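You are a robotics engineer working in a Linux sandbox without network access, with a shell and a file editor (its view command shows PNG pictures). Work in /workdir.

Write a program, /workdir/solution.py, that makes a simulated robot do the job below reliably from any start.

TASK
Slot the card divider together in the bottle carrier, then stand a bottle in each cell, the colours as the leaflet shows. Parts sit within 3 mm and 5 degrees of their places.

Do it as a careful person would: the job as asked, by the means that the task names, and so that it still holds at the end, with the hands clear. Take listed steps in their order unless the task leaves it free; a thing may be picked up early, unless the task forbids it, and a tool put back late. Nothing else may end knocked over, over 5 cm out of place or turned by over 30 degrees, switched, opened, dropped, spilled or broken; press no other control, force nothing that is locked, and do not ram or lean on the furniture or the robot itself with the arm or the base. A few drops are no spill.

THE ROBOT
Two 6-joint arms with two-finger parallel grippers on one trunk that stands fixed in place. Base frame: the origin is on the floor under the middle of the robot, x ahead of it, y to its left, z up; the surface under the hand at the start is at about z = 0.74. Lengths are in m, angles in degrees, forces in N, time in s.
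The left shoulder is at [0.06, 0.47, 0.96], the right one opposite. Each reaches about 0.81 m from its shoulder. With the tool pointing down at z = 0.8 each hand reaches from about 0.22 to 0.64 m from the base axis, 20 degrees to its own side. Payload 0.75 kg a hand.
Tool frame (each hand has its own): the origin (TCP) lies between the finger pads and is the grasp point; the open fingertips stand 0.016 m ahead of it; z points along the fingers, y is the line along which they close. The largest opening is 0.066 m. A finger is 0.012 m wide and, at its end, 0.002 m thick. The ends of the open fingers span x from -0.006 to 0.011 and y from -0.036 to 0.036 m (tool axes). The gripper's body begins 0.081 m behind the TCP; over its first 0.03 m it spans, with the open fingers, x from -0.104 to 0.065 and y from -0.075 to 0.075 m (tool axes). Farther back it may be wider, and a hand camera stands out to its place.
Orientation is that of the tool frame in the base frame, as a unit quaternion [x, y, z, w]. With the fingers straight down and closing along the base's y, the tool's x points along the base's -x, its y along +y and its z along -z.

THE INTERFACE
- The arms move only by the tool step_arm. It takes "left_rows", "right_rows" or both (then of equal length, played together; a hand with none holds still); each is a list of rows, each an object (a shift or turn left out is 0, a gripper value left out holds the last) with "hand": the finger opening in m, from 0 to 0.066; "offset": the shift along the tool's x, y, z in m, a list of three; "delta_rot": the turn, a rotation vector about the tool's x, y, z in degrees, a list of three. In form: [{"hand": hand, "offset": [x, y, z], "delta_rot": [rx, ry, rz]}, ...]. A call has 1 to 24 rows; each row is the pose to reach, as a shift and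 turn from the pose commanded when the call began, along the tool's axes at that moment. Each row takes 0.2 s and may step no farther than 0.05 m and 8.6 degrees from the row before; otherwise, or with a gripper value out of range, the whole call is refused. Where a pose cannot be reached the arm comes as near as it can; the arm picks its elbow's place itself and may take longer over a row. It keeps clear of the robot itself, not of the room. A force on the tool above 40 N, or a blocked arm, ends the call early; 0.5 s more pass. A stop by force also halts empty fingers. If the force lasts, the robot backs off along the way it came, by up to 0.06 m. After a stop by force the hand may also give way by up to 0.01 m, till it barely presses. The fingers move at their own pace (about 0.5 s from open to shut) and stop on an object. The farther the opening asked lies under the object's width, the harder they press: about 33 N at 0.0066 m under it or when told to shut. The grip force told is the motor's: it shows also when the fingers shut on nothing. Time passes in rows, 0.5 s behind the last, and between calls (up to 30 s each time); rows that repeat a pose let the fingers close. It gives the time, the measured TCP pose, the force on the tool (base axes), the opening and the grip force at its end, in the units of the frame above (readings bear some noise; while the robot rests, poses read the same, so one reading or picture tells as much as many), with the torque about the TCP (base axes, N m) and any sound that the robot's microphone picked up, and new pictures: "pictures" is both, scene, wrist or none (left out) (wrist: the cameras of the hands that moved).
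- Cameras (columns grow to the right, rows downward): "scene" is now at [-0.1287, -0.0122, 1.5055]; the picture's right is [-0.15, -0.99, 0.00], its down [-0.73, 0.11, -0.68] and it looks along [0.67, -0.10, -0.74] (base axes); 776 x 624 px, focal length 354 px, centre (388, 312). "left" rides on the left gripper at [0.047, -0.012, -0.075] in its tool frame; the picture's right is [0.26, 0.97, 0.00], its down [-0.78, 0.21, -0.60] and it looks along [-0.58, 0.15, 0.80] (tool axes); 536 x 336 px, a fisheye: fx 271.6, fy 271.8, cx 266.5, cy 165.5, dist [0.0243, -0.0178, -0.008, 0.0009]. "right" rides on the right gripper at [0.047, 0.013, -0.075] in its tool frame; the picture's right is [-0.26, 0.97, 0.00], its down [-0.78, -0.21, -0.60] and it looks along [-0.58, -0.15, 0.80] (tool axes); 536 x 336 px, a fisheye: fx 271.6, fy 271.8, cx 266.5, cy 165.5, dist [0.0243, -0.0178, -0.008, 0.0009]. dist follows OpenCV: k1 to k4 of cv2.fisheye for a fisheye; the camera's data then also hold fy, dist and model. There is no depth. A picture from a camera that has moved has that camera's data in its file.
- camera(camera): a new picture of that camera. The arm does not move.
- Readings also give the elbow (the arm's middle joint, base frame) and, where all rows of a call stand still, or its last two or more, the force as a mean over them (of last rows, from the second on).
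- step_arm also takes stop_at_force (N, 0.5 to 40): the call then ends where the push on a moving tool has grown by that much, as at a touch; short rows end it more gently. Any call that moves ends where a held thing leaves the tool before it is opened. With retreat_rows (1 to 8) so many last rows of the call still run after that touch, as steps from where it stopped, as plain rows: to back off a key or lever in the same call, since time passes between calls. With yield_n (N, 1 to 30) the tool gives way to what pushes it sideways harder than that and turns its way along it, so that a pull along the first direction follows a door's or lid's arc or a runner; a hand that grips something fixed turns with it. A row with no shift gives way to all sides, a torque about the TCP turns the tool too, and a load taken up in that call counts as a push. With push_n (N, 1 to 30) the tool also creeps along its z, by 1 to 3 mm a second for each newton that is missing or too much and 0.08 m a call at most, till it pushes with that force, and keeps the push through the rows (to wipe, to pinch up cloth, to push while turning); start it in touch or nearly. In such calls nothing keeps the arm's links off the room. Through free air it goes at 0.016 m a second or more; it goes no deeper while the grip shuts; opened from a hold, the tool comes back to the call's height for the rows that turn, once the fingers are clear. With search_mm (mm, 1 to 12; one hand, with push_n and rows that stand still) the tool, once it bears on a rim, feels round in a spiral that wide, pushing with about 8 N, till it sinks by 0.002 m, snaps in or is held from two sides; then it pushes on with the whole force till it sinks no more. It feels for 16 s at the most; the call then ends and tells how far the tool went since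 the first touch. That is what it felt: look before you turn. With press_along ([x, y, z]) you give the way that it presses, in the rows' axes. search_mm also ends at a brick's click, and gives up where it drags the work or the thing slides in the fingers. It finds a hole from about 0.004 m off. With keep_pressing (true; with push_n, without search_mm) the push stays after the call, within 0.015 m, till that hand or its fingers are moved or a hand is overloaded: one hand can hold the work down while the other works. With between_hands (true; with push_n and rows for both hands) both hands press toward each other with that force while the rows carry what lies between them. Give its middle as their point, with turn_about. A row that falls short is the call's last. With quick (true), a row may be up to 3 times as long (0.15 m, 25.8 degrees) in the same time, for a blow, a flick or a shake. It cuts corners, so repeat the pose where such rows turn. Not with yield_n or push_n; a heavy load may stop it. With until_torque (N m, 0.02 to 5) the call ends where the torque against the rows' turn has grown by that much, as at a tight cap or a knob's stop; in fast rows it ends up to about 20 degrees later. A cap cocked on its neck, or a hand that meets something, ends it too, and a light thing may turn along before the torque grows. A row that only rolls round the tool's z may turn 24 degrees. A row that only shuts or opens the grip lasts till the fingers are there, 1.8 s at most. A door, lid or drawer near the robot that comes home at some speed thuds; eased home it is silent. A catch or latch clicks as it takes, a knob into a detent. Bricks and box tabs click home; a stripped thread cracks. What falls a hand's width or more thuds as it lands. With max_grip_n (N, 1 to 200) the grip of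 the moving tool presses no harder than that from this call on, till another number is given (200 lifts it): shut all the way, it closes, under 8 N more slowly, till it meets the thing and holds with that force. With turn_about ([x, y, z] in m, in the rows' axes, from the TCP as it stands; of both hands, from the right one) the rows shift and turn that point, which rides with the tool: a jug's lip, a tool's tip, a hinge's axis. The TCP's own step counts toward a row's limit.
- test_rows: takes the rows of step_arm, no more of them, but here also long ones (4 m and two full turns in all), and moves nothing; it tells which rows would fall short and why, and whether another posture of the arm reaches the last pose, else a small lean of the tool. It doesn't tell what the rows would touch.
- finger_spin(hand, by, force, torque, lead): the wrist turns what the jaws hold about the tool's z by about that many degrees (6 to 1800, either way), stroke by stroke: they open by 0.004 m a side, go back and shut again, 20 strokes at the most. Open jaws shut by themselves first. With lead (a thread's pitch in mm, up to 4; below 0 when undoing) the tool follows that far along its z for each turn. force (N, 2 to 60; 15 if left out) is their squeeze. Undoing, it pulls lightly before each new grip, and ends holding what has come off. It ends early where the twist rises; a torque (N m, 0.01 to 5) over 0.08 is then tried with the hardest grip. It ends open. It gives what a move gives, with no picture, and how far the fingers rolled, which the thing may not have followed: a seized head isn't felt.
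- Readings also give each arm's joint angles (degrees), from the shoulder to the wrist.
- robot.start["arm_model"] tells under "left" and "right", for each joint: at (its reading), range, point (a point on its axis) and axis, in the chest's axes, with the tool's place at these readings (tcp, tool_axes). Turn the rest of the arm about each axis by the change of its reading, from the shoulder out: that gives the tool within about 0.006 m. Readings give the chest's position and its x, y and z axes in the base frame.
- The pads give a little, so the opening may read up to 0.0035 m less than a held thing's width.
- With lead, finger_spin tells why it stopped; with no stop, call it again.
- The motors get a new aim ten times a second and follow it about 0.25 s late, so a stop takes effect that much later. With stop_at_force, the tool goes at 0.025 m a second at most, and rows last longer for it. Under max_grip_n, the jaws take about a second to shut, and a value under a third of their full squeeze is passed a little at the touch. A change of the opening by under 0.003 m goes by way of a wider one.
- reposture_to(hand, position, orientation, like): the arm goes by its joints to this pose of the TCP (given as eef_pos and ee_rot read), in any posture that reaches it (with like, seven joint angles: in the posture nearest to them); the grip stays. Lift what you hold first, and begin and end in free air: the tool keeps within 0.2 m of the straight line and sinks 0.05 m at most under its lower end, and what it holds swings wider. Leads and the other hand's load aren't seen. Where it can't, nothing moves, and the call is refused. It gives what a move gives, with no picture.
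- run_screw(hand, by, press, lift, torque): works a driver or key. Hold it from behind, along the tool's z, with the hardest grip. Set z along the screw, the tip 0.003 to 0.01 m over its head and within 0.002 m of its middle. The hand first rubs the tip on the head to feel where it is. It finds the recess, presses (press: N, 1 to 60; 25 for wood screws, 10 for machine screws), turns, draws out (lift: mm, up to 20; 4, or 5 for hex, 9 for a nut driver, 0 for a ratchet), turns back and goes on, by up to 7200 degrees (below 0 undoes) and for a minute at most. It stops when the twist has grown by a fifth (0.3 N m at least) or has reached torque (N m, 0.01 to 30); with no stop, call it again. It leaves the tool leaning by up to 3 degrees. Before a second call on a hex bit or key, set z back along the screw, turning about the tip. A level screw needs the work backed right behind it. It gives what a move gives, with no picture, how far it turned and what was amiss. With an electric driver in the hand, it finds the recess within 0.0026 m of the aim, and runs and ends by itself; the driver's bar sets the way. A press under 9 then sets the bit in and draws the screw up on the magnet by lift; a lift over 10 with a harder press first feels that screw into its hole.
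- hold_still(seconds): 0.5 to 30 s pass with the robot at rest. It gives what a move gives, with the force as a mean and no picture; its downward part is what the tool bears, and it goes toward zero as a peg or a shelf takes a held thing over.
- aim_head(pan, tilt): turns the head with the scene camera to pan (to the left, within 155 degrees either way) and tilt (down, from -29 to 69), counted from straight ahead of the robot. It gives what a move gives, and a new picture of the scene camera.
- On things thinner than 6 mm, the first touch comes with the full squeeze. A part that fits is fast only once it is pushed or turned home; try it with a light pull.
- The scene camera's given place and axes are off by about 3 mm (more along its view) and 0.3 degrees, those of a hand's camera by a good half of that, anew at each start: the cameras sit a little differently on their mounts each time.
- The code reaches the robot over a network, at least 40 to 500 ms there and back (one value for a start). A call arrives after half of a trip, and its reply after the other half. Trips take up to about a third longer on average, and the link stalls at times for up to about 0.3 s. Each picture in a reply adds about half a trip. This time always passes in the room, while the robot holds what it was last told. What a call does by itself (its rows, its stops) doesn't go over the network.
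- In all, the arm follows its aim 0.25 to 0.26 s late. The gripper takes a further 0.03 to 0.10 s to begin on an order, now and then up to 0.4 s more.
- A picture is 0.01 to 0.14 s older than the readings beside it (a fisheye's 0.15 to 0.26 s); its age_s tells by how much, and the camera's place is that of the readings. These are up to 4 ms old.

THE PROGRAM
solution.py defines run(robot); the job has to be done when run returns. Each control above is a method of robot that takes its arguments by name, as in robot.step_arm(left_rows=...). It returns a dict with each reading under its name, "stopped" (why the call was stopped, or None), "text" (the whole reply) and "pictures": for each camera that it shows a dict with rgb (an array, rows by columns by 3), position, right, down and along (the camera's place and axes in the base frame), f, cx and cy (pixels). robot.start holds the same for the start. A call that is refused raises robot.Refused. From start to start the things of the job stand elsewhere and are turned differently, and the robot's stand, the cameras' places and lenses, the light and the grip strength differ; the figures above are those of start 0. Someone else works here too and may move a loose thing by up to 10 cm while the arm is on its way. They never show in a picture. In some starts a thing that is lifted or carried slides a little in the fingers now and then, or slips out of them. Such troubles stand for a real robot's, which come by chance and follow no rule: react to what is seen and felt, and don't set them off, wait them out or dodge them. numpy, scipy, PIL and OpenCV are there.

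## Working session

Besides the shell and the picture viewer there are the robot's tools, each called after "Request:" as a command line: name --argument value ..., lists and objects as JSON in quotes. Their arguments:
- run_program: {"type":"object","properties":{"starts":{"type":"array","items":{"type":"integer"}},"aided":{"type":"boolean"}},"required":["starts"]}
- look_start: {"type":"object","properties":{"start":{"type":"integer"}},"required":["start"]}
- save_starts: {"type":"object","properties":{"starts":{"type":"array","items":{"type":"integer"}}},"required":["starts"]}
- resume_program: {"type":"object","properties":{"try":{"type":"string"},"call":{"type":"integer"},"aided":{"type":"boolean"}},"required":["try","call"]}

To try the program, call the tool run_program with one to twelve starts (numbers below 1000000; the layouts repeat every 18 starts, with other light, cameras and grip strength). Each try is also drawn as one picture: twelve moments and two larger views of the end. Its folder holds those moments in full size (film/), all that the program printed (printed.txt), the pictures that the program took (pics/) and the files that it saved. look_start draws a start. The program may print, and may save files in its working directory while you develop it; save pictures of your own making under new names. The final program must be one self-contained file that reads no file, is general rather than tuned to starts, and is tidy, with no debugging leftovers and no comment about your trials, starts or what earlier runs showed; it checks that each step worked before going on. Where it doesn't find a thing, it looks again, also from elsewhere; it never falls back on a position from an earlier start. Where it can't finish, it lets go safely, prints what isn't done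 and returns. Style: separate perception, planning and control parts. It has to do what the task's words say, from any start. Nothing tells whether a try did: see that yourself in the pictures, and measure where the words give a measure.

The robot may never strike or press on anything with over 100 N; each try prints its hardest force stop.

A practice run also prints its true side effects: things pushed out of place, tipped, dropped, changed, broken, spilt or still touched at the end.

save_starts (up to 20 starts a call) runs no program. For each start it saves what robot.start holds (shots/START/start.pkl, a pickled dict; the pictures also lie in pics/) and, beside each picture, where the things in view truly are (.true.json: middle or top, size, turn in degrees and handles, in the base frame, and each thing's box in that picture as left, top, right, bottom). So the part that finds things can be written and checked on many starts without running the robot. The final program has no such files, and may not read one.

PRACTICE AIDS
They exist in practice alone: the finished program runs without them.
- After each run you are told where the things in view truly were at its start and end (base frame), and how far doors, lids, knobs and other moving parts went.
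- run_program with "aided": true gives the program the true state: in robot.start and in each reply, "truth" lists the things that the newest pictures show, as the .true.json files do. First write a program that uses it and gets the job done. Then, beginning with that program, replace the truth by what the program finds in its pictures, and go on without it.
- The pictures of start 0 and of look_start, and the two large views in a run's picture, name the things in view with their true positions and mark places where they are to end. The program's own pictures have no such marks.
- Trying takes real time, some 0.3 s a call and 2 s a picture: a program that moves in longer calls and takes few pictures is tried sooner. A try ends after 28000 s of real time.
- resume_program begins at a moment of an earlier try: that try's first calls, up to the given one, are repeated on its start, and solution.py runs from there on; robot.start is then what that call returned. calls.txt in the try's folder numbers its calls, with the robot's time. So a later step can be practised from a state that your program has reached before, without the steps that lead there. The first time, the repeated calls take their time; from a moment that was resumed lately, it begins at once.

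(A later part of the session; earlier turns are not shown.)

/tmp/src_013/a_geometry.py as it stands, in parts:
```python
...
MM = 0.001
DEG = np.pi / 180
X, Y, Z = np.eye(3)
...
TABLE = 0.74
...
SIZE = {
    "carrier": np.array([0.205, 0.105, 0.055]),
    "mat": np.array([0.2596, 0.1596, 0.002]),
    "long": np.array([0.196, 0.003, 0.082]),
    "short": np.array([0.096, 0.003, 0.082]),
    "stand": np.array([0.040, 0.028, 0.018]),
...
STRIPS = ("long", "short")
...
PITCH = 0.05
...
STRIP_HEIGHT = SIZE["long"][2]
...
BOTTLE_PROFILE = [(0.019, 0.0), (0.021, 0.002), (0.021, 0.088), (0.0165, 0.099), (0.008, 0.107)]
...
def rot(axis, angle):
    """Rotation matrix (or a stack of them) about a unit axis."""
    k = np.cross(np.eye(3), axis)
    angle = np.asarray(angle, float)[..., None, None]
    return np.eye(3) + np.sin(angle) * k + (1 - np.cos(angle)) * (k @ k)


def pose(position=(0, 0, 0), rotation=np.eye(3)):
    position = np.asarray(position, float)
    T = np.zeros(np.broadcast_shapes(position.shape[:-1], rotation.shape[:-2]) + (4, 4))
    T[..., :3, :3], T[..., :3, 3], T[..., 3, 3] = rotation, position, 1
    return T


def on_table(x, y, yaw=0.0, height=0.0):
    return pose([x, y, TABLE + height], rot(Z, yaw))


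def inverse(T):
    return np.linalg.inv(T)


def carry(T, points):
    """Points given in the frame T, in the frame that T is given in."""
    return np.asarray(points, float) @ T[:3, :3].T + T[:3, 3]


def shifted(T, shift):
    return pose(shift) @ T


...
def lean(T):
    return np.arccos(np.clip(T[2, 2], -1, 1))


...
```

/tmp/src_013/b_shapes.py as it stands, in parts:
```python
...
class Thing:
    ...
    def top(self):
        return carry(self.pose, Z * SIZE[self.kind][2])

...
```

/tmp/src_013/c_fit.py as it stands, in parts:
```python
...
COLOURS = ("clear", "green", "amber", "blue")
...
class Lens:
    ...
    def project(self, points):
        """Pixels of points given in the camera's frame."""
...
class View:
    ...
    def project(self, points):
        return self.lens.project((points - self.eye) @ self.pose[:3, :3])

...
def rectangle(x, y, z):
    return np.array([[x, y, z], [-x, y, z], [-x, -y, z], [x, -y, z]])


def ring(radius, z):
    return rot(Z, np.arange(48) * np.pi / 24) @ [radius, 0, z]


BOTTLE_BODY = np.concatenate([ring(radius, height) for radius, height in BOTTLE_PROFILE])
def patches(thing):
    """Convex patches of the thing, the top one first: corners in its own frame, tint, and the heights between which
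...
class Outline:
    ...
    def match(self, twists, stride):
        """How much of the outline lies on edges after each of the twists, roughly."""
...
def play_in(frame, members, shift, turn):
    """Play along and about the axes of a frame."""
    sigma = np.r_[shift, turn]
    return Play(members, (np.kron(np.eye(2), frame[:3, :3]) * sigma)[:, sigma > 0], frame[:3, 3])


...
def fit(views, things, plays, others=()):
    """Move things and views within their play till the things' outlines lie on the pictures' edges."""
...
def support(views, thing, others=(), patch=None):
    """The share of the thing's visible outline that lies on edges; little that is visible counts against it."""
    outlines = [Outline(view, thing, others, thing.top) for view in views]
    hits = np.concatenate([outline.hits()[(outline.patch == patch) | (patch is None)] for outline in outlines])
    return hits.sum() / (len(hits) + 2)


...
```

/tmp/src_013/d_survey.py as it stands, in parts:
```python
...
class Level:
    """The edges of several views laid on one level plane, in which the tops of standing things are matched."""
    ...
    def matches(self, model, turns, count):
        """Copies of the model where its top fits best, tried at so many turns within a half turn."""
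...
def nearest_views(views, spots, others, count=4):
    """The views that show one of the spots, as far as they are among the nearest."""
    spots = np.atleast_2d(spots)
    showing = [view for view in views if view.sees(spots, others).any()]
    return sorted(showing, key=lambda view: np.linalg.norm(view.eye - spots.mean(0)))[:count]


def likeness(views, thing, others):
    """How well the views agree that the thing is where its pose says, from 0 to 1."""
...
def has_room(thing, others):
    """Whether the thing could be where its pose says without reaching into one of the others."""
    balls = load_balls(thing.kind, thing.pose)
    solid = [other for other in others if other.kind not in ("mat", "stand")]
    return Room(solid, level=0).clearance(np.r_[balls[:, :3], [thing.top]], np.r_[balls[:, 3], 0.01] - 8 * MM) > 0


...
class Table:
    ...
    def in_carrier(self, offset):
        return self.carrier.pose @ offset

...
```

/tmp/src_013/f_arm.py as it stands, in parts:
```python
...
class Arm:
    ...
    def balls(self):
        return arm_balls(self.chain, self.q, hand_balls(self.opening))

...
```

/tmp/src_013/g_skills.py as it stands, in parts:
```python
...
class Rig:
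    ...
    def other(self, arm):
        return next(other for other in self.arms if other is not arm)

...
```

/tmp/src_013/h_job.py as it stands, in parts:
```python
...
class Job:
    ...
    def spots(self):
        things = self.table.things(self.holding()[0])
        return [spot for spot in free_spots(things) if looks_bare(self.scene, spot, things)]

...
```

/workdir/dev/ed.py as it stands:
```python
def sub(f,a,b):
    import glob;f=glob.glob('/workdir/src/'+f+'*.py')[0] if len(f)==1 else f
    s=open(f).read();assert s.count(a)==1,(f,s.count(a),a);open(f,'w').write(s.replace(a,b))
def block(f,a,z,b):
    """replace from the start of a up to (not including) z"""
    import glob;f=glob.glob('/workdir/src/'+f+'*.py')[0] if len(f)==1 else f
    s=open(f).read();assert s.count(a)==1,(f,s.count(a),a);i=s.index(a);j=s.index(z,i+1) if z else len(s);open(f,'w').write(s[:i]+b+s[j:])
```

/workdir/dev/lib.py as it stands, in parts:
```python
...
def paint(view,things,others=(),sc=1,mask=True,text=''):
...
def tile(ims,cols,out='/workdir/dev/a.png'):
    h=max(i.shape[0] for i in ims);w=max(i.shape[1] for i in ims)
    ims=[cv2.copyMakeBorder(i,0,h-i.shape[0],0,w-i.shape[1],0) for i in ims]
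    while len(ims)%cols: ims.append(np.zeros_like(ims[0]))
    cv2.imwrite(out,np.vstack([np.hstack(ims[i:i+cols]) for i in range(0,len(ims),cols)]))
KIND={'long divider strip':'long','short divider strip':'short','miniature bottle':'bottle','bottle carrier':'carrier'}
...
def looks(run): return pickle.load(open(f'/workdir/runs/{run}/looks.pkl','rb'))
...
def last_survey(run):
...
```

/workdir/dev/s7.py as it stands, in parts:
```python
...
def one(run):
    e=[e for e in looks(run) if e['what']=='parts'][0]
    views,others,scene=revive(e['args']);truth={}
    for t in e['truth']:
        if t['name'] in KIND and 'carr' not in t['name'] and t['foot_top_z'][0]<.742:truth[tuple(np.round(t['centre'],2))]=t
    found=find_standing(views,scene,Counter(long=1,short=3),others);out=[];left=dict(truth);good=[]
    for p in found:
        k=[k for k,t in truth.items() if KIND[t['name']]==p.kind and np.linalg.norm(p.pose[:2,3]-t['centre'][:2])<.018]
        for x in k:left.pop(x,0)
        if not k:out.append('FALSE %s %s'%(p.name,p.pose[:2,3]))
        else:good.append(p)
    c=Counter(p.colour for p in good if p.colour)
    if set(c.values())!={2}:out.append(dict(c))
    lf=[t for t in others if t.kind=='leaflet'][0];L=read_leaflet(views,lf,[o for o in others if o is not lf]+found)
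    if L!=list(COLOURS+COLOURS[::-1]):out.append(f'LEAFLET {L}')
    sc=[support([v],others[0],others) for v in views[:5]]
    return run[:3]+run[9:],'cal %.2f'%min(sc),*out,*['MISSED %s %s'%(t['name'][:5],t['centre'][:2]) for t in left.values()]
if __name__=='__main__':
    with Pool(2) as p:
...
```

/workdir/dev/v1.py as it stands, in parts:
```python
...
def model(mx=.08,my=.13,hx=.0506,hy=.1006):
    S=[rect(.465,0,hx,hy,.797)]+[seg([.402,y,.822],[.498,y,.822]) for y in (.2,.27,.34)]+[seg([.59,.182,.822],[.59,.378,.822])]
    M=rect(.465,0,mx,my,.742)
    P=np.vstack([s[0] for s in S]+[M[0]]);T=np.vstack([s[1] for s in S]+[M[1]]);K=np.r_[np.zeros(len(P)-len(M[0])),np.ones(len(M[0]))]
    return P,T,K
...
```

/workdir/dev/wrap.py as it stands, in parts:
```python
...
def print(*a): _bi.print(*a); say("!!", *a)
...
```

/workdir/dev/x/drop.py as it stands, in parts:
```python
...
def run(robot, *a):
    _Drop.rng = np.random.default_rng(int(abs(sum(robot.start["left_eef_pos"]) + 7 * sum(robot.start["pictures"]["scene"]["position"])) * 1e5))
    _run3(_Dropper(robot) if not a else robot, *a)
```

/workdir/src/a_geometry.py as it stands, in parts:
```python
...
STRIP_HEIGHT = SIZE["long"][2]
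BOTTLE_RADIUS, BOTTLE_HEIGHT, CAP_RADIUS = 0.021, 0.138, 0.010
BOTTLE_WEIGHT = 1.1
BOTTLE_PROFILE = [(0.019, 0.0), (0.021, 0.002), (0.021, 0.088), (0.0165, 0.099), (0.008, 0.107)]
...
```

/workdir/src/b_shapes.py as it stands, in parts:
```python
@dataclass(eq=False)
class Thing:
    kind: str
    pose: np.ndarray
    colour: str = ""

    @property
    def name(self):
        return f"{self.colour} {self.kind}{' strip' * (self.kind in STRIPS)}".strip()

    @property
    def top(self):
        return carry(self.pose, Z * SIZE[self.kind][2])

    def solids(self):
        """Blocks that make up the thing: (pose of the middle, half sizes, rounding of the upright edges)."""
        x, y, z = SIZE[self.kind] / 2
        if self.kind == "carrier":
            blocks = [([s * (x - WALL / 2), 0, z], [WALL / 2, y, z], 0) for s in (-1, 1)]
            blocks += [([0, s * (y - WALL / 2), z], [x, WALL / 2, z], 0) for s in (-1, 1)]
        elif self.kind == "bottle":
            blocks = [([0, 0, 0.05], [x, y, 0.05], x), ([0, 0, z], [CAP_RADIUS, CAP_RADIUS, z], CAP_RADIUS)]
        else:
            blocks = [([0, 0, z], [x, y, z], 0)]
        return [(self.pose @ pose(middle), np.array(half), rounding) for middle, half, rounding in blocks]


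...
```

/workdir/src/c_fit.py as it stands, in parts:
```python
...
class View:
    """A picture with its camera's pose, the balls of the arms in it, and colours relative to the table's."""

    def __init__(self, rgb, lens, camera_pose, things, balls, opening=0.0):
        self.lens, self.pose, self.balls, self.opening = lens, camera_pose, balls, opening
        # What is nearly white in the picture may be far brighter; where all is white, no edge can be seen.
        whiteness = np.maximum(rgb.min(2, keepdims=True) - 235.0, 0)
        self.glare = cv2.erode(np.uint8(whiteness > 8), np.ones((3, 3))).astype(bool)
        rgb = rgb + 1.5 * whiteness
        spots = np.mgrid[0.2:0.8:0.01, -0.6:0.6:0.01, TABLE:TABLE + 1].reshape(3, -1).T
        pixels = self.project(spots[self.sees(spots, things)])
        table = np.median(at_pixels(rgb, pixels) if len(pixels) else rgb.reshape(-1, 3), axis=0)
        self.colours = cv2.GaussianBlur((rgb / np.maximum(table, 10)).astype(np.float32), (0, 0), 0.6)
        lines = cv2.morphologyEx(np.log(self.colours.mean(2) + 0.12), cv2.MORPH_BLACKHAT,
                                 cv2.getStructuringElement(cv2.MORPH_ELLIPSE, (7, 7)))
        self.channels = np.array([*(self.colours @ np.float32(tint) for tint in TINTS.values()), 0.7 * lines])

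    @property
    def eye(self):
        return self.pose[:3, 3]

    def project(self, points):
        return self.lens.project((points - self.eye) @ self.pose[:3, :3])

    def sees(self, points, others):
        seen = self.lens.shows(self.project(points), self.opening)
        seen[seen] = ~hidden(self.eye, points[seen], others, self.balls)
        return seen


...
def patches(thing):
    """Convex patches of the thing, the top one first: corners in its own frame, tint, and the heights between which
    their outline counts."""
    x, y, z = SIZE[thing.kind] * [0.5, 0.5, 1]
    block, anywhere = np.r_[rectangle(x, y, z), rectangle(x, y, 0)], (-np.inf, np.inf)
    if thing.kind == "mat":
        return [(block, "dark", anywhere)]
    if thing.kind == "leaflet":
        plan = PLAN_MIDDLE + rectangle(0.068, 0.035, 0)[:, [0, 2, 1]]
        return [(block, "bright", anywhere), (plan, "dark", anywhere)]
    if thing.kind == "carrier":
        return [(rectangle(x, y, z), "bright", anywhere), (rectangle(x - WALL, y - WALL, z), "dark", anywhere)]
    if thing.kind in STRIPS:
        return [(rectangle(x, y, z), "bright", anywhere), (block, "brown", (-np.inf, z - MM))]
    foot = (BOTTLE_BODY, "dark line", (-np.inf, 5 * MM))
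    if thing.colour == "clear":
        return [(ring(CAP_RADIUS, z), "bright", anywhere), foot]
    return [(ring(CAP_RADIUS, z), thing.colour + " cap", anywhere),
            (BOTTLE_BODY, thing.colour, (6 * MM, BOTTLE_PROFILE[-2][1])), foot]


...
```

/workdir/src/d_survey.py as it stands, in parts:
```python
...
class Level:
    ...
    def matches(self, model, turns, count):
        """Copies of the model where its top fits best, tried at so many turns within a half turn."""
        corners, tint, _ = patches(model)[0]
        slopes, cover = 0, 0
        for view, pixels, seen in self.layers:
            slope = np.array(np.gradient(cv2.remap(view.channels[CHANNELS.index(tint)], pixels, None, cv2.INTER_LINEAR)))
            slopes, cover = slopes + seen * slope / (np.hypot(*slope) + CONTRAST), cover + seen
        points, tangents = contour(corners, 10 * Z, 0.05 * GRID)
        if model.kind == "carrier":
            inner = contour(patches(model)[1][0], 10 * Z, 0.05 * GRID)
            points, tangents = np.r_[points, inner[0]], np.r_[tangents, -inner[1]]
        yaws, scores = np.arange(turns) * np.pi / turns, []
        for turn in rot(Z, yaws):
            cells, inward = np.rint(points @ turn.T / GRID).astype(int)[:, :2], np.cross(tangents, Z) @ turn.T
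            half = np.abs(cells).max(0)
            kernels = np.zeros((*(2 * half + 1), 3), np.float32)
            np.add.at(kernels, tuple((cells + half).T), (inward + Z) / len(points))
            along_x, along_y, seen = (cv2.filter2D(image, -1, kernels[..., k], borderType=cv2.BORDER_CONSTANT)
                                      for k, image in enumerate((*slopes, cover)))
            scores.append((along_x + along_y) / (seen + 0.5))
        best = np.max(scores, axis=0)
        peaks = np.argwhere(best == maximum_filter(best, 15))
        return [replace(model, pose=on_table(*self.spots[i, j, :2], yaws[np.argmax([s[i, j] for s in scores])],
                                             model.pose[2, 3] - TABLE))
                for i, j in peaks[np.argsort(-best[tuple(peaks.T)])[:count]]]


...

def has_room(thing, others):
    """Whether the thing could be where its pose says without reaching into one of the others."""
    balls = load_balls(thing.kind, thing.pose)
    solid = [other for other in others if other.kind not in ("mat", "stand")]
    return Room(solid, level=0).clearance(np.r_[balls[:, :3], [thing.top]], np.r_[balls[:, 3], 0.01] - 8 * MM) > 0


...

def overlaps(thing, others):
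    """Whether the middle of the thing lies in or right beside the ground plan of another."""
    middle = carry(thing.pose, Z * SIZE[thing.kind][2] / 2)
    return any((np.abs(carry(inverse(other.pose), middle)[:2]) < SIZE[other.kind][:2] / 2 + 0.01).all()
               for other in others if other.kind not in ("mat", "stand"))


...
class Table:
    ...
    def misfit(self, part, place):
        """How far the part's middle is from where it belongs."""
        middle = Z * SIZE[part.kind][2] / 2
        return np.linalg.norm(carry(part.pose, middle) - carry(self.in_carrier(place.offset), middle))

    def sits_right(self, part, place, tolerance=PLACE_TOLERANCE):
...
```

View /workdir/dev/a.png

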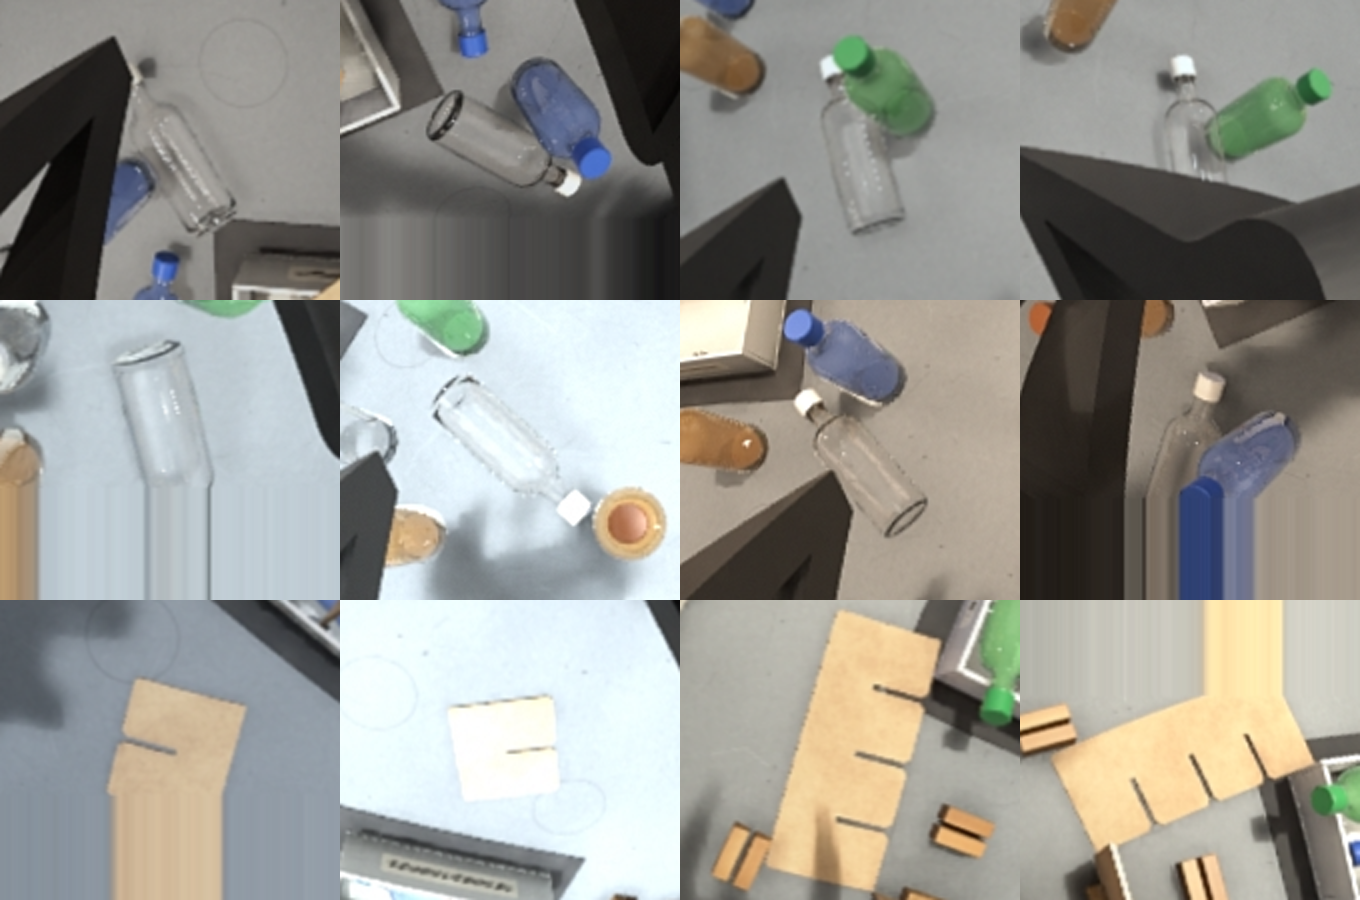

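```bash
cd /workdir/dev && cat ed.py && OMP_NUM_THREADS=1 python3 - <<'EOF'
from ed import *
sub('a','''BOTTLE_RADIUS, BOTTLE_HEIGHT, CAP_RADIUS = 0.021, 0.138, 0.010
''','''# The middles of a strip's slots, which reach from its top or its foot to half its height.
SLOTS = {"long": np.outer([-PITCH, 0, PITCH], X) + 0.75 * STRIP_HEIGHT * Z, "short": 0.25 * STRIP_HEIGHT * Z[None]}
SLOT_WIDTH = 0.004
BOTTLE_RADIUS, BOTTLE_HEIGHT, CAP_RADIUS, CAP_HEIGHT = 0.021, 0.138, 0.010, 0.018
''')
sub('b','''class Thing:
    kind: str
    pose: np.ndarray
    colour: str = ""
''','''class Thing:
    """A part counts as fallen from when it is found lying till a hand has it by its top again."""
    kind: str
    pose: np.ndarray
    colour: str = ""
    fallen: bool = False
''')
sub('c','''    if thing.kind in STRIPS:
        return [(rectangle(x, y, z), "bright", anywhere), (block, "brown", (-np.inf, z - MM))]
    foot = (BOTTLE_BODY, "dark line", (-np.inf, 5 * MM))
    if thing.colour == "clear":
        return [(ring(CAP_RADIUS, z), "bright", anywhere), foot]
    return [(ring(CAP_RADIUS, z), thing.colour + " cap", anywhere),
            (BOTTLE_BODY, thing.colour, (6 * MM, BOTTLE_PROFILE[-2][1])), foot]
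''','''    lying = lean(thing.pose) > 35 * DEG
    if thing.kind in STRIPS and lying:
        slot = rectangle(SLOT_WIDTH / 2, z / 4, 0)[:, [0, 2, 1]]
        return [(block, "brown", anywhere), *((middle + slot, "dark", anywhere) for middle in SLOTS[thing.kind])]
    if thing.kind in STRIPS:
        return [(rectangle(x, y, z), "bright", anywhere), (block, "brown", (-np.inf, z - MM))]
    clear, shoulder = thing.colour == "clear", BOTTLE_PROFILE[-2][1]
    cap, glass = ("bright", "dark line") if clear else (thing.colour + " cap", thing.colour)
    if lying:
        return [(np.r_[ring(CAP_RADIUS, z), ring(CAP_RADIUS, z - CAP_HEIGHT)], cap, (z - CAP_HEIGHT + MM, np.inf)),
                (BOTTLE_BODY, glass, (-np.inf, shoulder))]
    flanks = [] if clear else [(BOTTLE_BODY, glass, (6 * MM, shoulder))]
    return [(ring(CAP_RADIUS, z), cap, anywhere), *flanks, (BOTTLE_BODY, "dark line", (-np.inf, 5 * MM))]
''')
sub('d','''        corners, tint, _ = patches(model)[0]
        slopes, cover = 0, 0
''','''        corners, tint, _ = patches(model)[0]
        corners, slopes, cover = corners @ model.pose[:3, :3].T, 0, 0
''')
sub('d','''        return [replace(model, pose=on_table(*self.spots[i, j, :2], yaws[np.argmax([s[i, j] for s in scores])],
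                                             model.pose[2, 3] - TABLE))
                for i, j in peaks[np.argsort(-best[tuple(peaks.T)])[:count]]]
''','''        peaks = tuple(peaks[np.argsort(-best[tuple(peaks.T)])[:count]].T)
        moves = pose(self.spots[peaks] * [1, 1, 0], rot(Z, yaws[np.argmax([score[peaks] for score in scores], 0)]))
        return [replace(model, pose=move @ model.pose) for move in moves]
''')
sub('d','''def overlaps(thing, others):
''','''def lying_play(thing, shift, turn):
    """A bottle can only roll and swing on the table; a strip may rest on something at any slant."""
    frame = pose(thing.middle)
    if thing.kind == "bottle":
        return play_in(frame, [thing], [shift, shift, MM], [0, 0, turn])
    return play_in(frame, [thing], [shift] * 3, [2 * turn, 2 * turn, turn])


def lying_guesses(views, kind, colour, others):
    """Bottles that lie in all directions from what may be a cap, or strips both ways round on what may be card."""
    if kind == "bottle":
        sunk = Thing(kind, on_table(0, 0, height=BOTTLE_RADIUS - BOTTLE_HEIGHT), colour)
        about_cap = pose(rotation=rot(Z, np.arange(12) * np.pi / 6) @ rot(X, np.pi / 2))
        return [Thing(kind, T @ pose((CAP_HEIGHT / 2 - BOTTLE_HEIGHT) * Z), colour, fallen=True)
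                for cap in Level(views, sunk.top[2], others).matches(sunk, 1, 6) for T in shifted(about_cap, cap.top)]
    from_middle = pose(-STRIP_HEIGHT / 2 * Z)
    return [Thing(kind, match.pose @ inverse(from_middle) @ pose(rotation=rot(Y, turn)) @ from_middle, fallen=True)
            for height in (0.003, 0.018, 0.038, 0.058) for match in Level(views, TABLE + height, others).matches(
                Thing(kind, on_table(0, 0, height=height) @ pose(rotation=rot(X, np.pi / 2))), 24, 3)
            for turn in (0, np.pi)]


def find_fallen(views, scene, kind, colour, others):
    """The part of this kind and colour that most plainly lies about, or None."""
    guesses = lying_guesses([*views, scene], kind, colour, others)
    for shift, turn, kept in ((8 * MM, 6 * DEG, 6), (4 * MM, 3 * DEG, 1)):
        rating = {}
        for thing in guesses:
            near = [*nearest_views(views, thing.middle, others), scene]
            fit(near, [thing], [lying_play(thing, shift, turn)], others)
            rating[thing] = likeness(near, thing, others) * (len(near) > 1)
        guesses = sorted(guesses, key=lambda thing: -rating[thing])[:kept]
    guesses[0].rating = rating
    return guesses[0]


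def overlaps(thing, others):
''')
sub('d','''    middle = carry(thing.pose, Z * SIZE[thing.kind][2] / 2)
    return any((np.abs(carry(inverse(other.pose), middle)[:2])''','''    return any((np.abs(carry(inverse(other.pose), thing.middle)[:2])''')
sub('d','''        middle = Z * SIZE[part.kind][2] / 2
        return np.linalg.norm(carry(part.pose, middle) - carry(self.in_carrier(place.offset), middle))
''','''        return np.linalg.norm(part.middle - replace(part, pose=self.in_carrier(place.offset)).middle)
''')
sub('b','''    def solids(self):''','''    @property
    def middle(self):
        return (self.pose[:3, 3] + self.top) / 2

    def solids(self):''')
EOF
cat > s8.py <<'EOF'
"""s8.py kinds [runs]: find_fallen on the last surveys"""
from lib import *
from multiprocessing import Pool
cv2.setNumThreads(1)
def one(run):
    views,others,scene,truth=last_survey(run);out=[];ims=[]
    others=others+[Thing(KIND[t['name']],on_table(*t['centre'][:2],t['yaw']*DEG)) for t in truth if t['tilt']<10 and t['foot_top_z'][0]<.742]
    for kind,colour in [('bottle',c) for c in COLOURS]*('b' in sys.argv[1])+[(k,'') for k in STRIPS]*('s' in sys.argv[1]):
        t0=time.process_time();p=find_fallen(views,scene,kind,colour,others)
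        if not p:out.append(f'{run[-2:]} {kind} {colour} none');continue
        t=min([t for t in truth if KIND[t['name']]==kind],key=lambda t:np.linalg.norm(p.middle-t['centre']));e=(p.middle-t['centre'])/MM
        near=nearest_views(views,p.middle,others)+[scene];r=likeness(near,p,others)
        out.append(f"{run[-2:]} {p.name:13} {r:.2f} ({support(near,p,others,0):.2f} {support(near,p,others,1):.2f}) v{len(near)} "+(f"err {e.round(1)} lean {lean(p.pose)/DEG:.0f}/{t['tilt']} z {t['centre'][2]}" if np.linalg.norm(e)<30 else 'false')+' %.0fs'%(time.process_time()-t0))
        if r>.35:
          for v in (near[0],):
            im=cv2.getRectSubPix(paint(v,[p],others,1.3,False),(260,220),tuple(map(float,1.3*v.project(p.middle))));cv2.putText(im,out[-1][:21],(5,15),0,.5,(0,255,255));ims.append(im)
    return out+[f"{run[-2:]} fallen: "+' '.join(f"{t['name'][:4]}{t['centre']}" for t in truth if t['tilt']>10 and (t['name'][0]=='m')==('b' in sys.argv[1]))],ims
if __name__=='__main__':
    ims=[]
    with Pool(2) as p:
        for o,i in p.imap(one,sys.argv[2:] or [r.split('/')[-2] for r in sorted(glob.glob('/workdir/runs/014*/looks.pkl'))]):print(*o,sep='\n',flush=True);ims+=i
    tile(ims,5)
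EOF
OMP_NUM_THREADS=1 timeout 570 python3 s8.py b
```

```text
def sub(f,a,b):
    import glob;f=glob.glob('/workdir/src/'+f+'*.py')[0] if len(f)==1 else f
    s=open(f).read();assert s.count(a)==1,(f,s.count(a),a);open(f,'w').write(s.replace(a,b))
def block(f,a,z,b):
    """replace from the start of a up to (not including) z"""
    import glob;f=glob.glob('/workdir/src/'+f+'*.py')[0] if len(f)==1 else f
    s=open(f).read();assert s.count(a)==1,(f,s.count(a),a);i=s.index(a);j=s.index(z,i+1) if z else len(s);open(f,'w').write(s[:i]+b+s[j:])
34 clear bottle  0.51 (0.79 0.41) v5 err [-3.7  1.   0.4] lean 90/90 z 0.762 5s
34 green bottle  0.33 (0.67 0.00) v4 false 5s
34 amber bottle  0.83 (0.72 0.93) v5 err [-3.9 -0.7  1.5] lean 90/90 z 0.762 7s
34 blue bottle   0.40 (0.57 0.24) v5 err [-3.7  2.7 -4.6] lean 90/90 z 0.767 7s
34 fallen: mini[0.59, -0.032, 0.762] mini[0.488, 0.059, 0.79] mini[0.5, -0.248, 0.762] mini[0.445, 0.012, 0.767]
35 clear bottle  0.51 (0.56 0.49) v5 false 6s
35 green bottle  0.82 (0.69 0.94) v5 err [ 1.5 -5.8  1. ] lean 90/90 z 0.762 9s
35 amber bottle  0.93 (0.91 0.95) v5 err [ 0.  -6.2  0.7] lean 90/90 z 0.762 8s
35 blue bottle   0.40 (0.78 0.02) v5 false 6s
35 fallen: mini[0.496, -0.075, 0.8] mini[0.581, -0.248, 0.762] mini[0.621, -0.143, 0.762]
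36 clear bottle  0.30 (0.29 0.29) v5 false 5s
36 green bottle  0.86 (0.75 0.96) v5 err [ 0.   8.8 -0.1] lean 90/90 z 0.762 6s
36 amber bottle  0.85 (0.74 0.95) v5 err [0.4 7.  1.4] lean 90/90 z 0.762 6s
36 blue bottle   0.91 (0.87 0.95) v5 err [-1.6  7.7  1.1] lean 90/90 z 0.762 6s
36 fallen: mini[0.451, 0.015, 0.767] mini[0.594, -0.103, 0.762] mini[0.324, -0.305, 0.762] mini[0.417, -0.267, 0.762]
37 clear bottle  0.37 (0.34 0.37) v5 false 4s
37 green bottle  0.70 (0.75 0.66) v1 false 5s
37 amber bottle  0.90 (0.82 0.98) v5 err [ 0.9 -0.4  1. ] lean 90/90 z 0.762 6s
37 blue bottle   0.88 (0.83 0.94) v4 err [ 2.4 -1.5  0.7] lean 90/90 z 0.762 6s
37 fallen: mini[0.48, -0.068, 0.789] mini[0.612, 0.059, 0.762] mini[0.629, -0.032, 0.762]
38 clear bottle  0.53 (0.56 0.50) v4 false 7s
38 green bottle  0.83 (0.81 0.86) v4 err [12.6  5.2  0.4] lean 90/90 z 0.762 7s
38 amber bottle  0.27 (0.53 0.01) v5 false 7s
38 blue bottle   0.38 (0.75 0.00) v3 false 6s
38 fallen: mini[0.288, -0.224, 0.762]
39 clear bottle  0.65 (0.71 0.63) v5 err [-2.8  0.5  0.4] lean 90/90 z 0.762 5s
39 green bottle  0.35 (0.70 0.00) v3 false 5s
39 amber bottle  0.37 (0.52 0.23) v3 false 6s
39 blue bottle   0.87 (0.86 0.87) v5 err [-2.8  0.2 -0.3] lean 90/90 z 0.762 5s
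39 fallen: mini[0.322, -0.159, 0.762] mini[0.481, -0.182, 0.762]
40 clear bottle  0.51 (0.37 0.56) v4 false 4s
40 green bottle  0.27 (0.54 0.00) v4 false 4s
40 amber bottle  0.90 (0.93 0.86) v5 err [ 5.4 -5.7  1.2] lean 90/90 z 0.762 5s
40 blue bottle   0.90 (0.85 0.95) v4 err [ 5.3 -4.8  0.2] lean 90/90 z 0.762 5s
40 fallen: mini[0.419, -0.318, 0.762] mini[0.446, -0.027, 0.8] mini[0.212, -0.405, 0.762] mini[0.619, -0.069, 0.762]
42 clear bottle  0.52 (0.69 0.48) v4 err [-0.1 -3.8 -0.1] lean 90/90 z 0.762 4s
42 green bottle  0.39 (0.78 0.00) v3 false 4s
42 amber bottle  0.37 (0.71 0.02) v2 false 4s
42 blue bottle   0.66 (0.62 0.69) v5 err [ 0.8 -5.8 -2. ] lean 90/90 z 0.767 6s
42 fallen: mini[0.611, -0.318, 0.762] mini[0.55, -0.015, 0.767]
43 clear bottle  0.52 (0.80 0.40) v5 err [-4.9 -2.2  0.4] lean 90/90 z 0.762 4s
43 green bottle  0.40 (0.73 0.08) v3 false 5s
43 amber bottle  0.33 (0.65 0.00) v5 false 5s
43 blue bottle   0.45 (0.83 0.06) v5 false 6s
43 fallen: mini[0.383, -0.247, 0.762]
44 clear bottle  0.45 (0.50 0.40) v2 false 4s
44 green bottle  0.35 (0.70 0.00) v5 false 6s
44 amber bottle  0.95 (0.95 0.94) v5 err [-1.   6.8 -0.2] lean 90/90 z 0.762 6s
44 blue bottle   0.87 (0.87 0.86) v3 err [-1.3  7.2 -0.4] lean 90/90 z 0.762 5s
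44 fallen: mini[0.444, -0.078, 0.767] mini[0.614, -0.147, 0.762] mini[0.575, -0.297, 0.762]
```

View /workdir/dev/a.png

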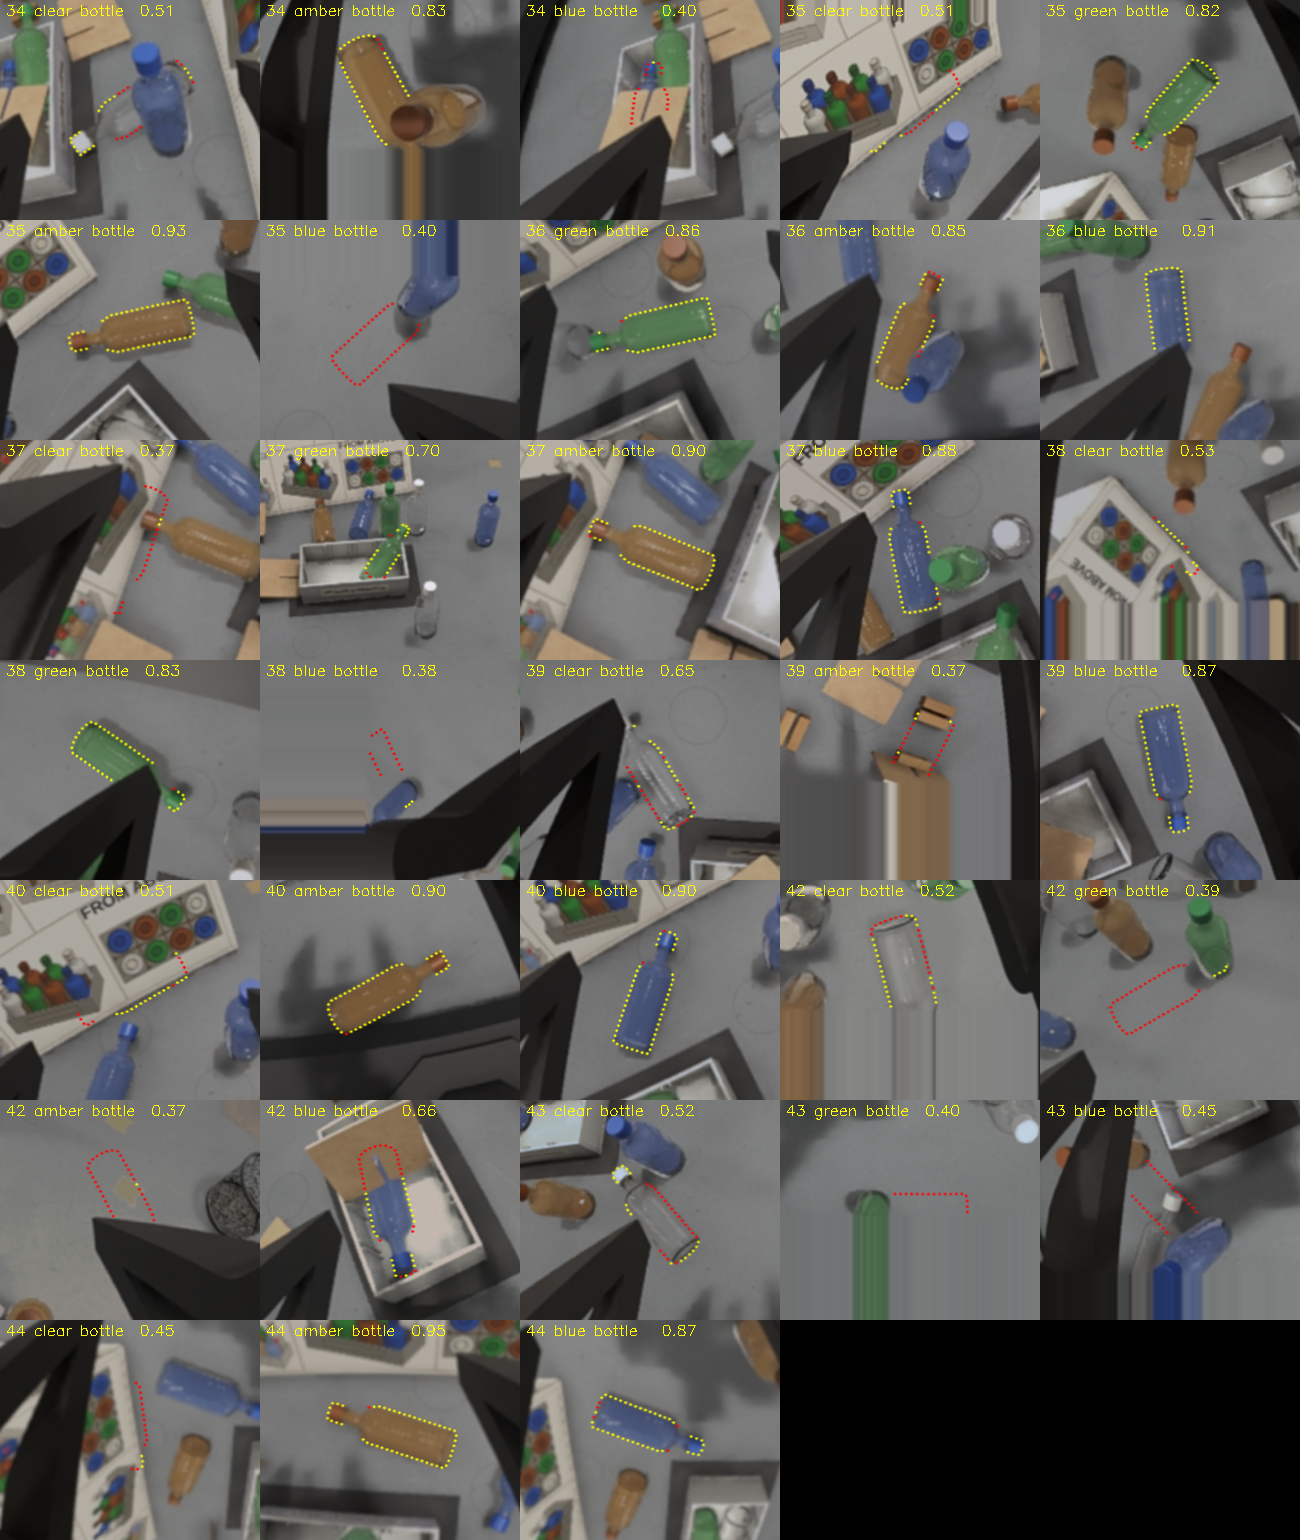

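```bash
cd /workdir && for r in runs/014_*; do echo -n "$r "; grep -o "off\[[^]]*\]" $r/trace.txt | sed -n '5p;$p' | tr '\n' ' '; echo; done
```

```text
runs/014_start34 off[-3.6  0.1  0.5] off[-3.9  0.1  0.5] 
runs/014_start35 off[-1.6 -6.1  0.5] off[-1.  -5.9  0.5] 
runs/014_start36 off[-0.8  7.9  0.5] off[-0.7  8.6  0.5] 
runs/014_start37 off[ 0.2 -0.2  0.5] off[ 0.6 -0.1  0.5] 
runs/014_start38 off[12.3  6.1  0.5] off[11.   6.5  0.5] 
runs/014_start39 off[-1.6 -0.7  0.5] off[-2.1 -0.5  0.5] 
runs/014_start40 off[ 4.7 -4.2  0.5] off[ 3.9 -4.8  0.5] 
runs/014_start42 off[ 0.8 -3.8  0.5] off[ 1.2 -4.1  0.5] 
runs/014_start43 off[-3.9 -3.2  0.5] off[-3.2 -3.3  0.5] 
runs/014_start44 off[-1.6  6.3  0.5] off[-2.   6.7  0.5] 
```

```bash
cd /workdir/dev && OMP_NUM_THREADS=1 python3 - <<'EOF'
from ed import *
block('d','def find_fallen(','def overlaps(','''def find_fallen(views, scene, kind, colour, others):
    """The part of this kind and colour that most plainly lies about, or None."""
    guesses, rating = lying_guesses([*views, scene], kind, colour, others), Counter()
    for shift, turn, kept in ((8 * MM, 6 * DEG, 6), (4 * MM, 3 * DEG, 1)):
        rating.clear()
        for thing in guesses:
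            near = [*nearest_views(views, thing.middle, others), scene]
            if len(near) > 1 and has_room(thing, others, 2 * shift):
                fit(near, [thing], [lying_play(thing, shift, turn)], others)
                rating[thing] = np.sqrt(support(near, thing, others, 0) * support(near, thing, others, 1))
        guesses = [thing for thing, _ in rating.most_common(kept)]
    return next((thing for thing in guesses if rating[thing] > 0.25), None)


''')
sub('d','def has_room(thing, others):','def has_room(thing, others, doubt=8 * MM):')
sub('d','np.r_[balls[:, 3], 0.01] - 8 * MM) > 0','np.r_[balls[:, 3], 0.01] - doubt) > 0')
sub('d','.matches(sunk, 1, 6) for T in shifted(about_cap, cap.top)]','.matches(sunk, 1, 12)\n                for T in shifted(about_cap, cap.top)]')
sub('/workdir/dev/s8.py','r=likeness(near,p,others)','r=np.sqrt(support(near,p,others,0)*support(near,p,others,1))')
EOF
export OMP_NUM_THREADS=1; timeout 400 python3 s8.py b | grep -v -E "none|fallen|0\.[89]. \("; timeout 170 python3 s8.py s
```

```text
34 clear bottle  0.57 (0.79 0.41) v5 err [-3.7  1.   0.4] lean 90/90 z 0.762 5s
34 blue bottle   0.37 (0.57 0.24) v5 err [-3.7  2.7 -4.6] lean 90/90 z 0.767 9s
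35 clear bottle  0.41 (0.45 0.37) v5 false 7s
35 blue bottle   0.26 (0.50 0.13) v5 false 10s
36 clear bottle  0.26 (0.55 0.13) v2 false 9s
36 green bottle  0.44 (0.57 0.34) v5 err [-0.9  8.4 -0.2] lean 90/90 z 0.762 9s
37 clear bottle  0.27 (0.57 0.12) v5 false 9s
38 clear bottle  0.38 (0.33 0.44) v5 false 10s
38 blue bottle   0.27 (0.55 0.13) v5 false 10s
39 clear bottle  0.67 (0.71 0.63) v5 err [-2.8  0.5  0.4] lean 90/90 z 0.762 7s
39 amber bottle  0.26 (0.40 0.17) v5 false 9s
40 clear bottle  0.52 (0.55 0.50) v5 err [ 6.5 -4.3 -0.2] lean 90/90 z 0.762 7s
42 clear bottle  0.57 (0.69 0.48) v4 err [-0.1 -3.8 -0.1] lean 90/90 z 0.762 8s
42 amber bottle  0.30 (0.44 0.20) v5 false 8s
42 blue bottle   0.66 (0.62 0.69) v5 err [ 0.8 -5.8 -2. ] lean 90/90 z 0.767 9s
43 clear bottle  0.57 (0.80 0.40) v5 err [-4.9 -2.2  0.4] lean 90/90 z 0.762 7s
44 clear bottle  0.38 (0.62 0.23) v2 false 6s
34 long strip    0.93 (0.95 0.91) v5 err [-4.   0.6  0.4] lean 89/90 z 0.743 10s
34 short strip   0.84 (0.78 0.91) v5 false 8s
34 fallen: long[0.548, 0.178, 0.743] shor[0.459, -0.028, 0.798]
35 long strip    0.93 (0.97 0.88) v4 err [-3.4 -5.5  0.6] lean 106/105 z 0.752 9s
35 short strip   0.86 (0.81 0.90) v5 false 9s
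35 fallen: long[0.683, 0.282, 0.752]
36 long strip    0.47 (0.45 0.50) v5 false 9s
36 short strip   0.86 (0.82 0.90) v5 err [-0.9  8.3  1.2] lean 90/90 z 0.759 7s
36 fallen: shor[0.451, 0.239, 0.759] shor[0.441, -0.035, 0.796]
37 long strip    0.91 (0.89 0.92) v5 err [ 0.3 -0.2  1.1] lean 75/75 z 0.769 10s
37 short strip   0.91 (0.88 0.95) v3 err [1.1 0.2 1.5] lean 91/90 z 0.759 8s
37 fallen: long[0.628, 0.28, 0.769] shor[0.474, 0.149, 0.752] shor[0.464, 0.322, 0.759]
38 long strip    0.78 (0.85 0.72) v5 err [8.1 8.1 0.3] lean 105/105 z 0.752 9s
38 short strip   0.76 (0.74 0.78) v4 false 8s
38 fallen: long[0.683, 0.231, 0.752]
39 long strip    0.94 (0.97 0.91) v5 err [-2.1 -0.4 -0.3] lean 71/72 z 0.773 10s
39 short strip   0.94 (0.98 0.89) v5 err [-1.7 -0.6  1.3] lean 91/90 z 0.741 9s
39 fallen: long[0.584, 0.015, 0.773] shor[0.459, -0.017, 0.798] shor[0.532, 0.184, 0.741]
40 long strip    0.91 (0.89 0.92) v5 err [ 2.1 -4.3  0.2] lean 104/105 z 0.752 9s
40 short strip   0.84 (0.79 0.89) v5 false 9s
40 fallen: long[0.546, 0.281, 0.752] shor[0.455, 0.145, 0.743]
42 long strip    0.53 (0.51 0.54) v5 false 8s
42 short strip   0.91 (0.92 0.89) v5 err [ 1.4 -3.7  1.5] lean 92/90 z 0.741 7s
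42 fallen: shor[0.381, 0.01, 0.741] shor[0.567, 0.008, 0.829]
43 long strip    0.96 (0.98 0.94) v5 err [-3.  -2.8  1.4] lean 88/90 z 0.743 12s
43 short strip   0.86 (0.80 0.93) v5 false 9s
43 fallen: long[0.596, 0.123, 0.743]
44 long  none
44 short strip   0.87 (0.86 0.88) v4 err [-2.9  6.   2. ] lean 90/90 z 0.759 9s
44 fallen: shor[0.443, 0.164, 0.759]
```

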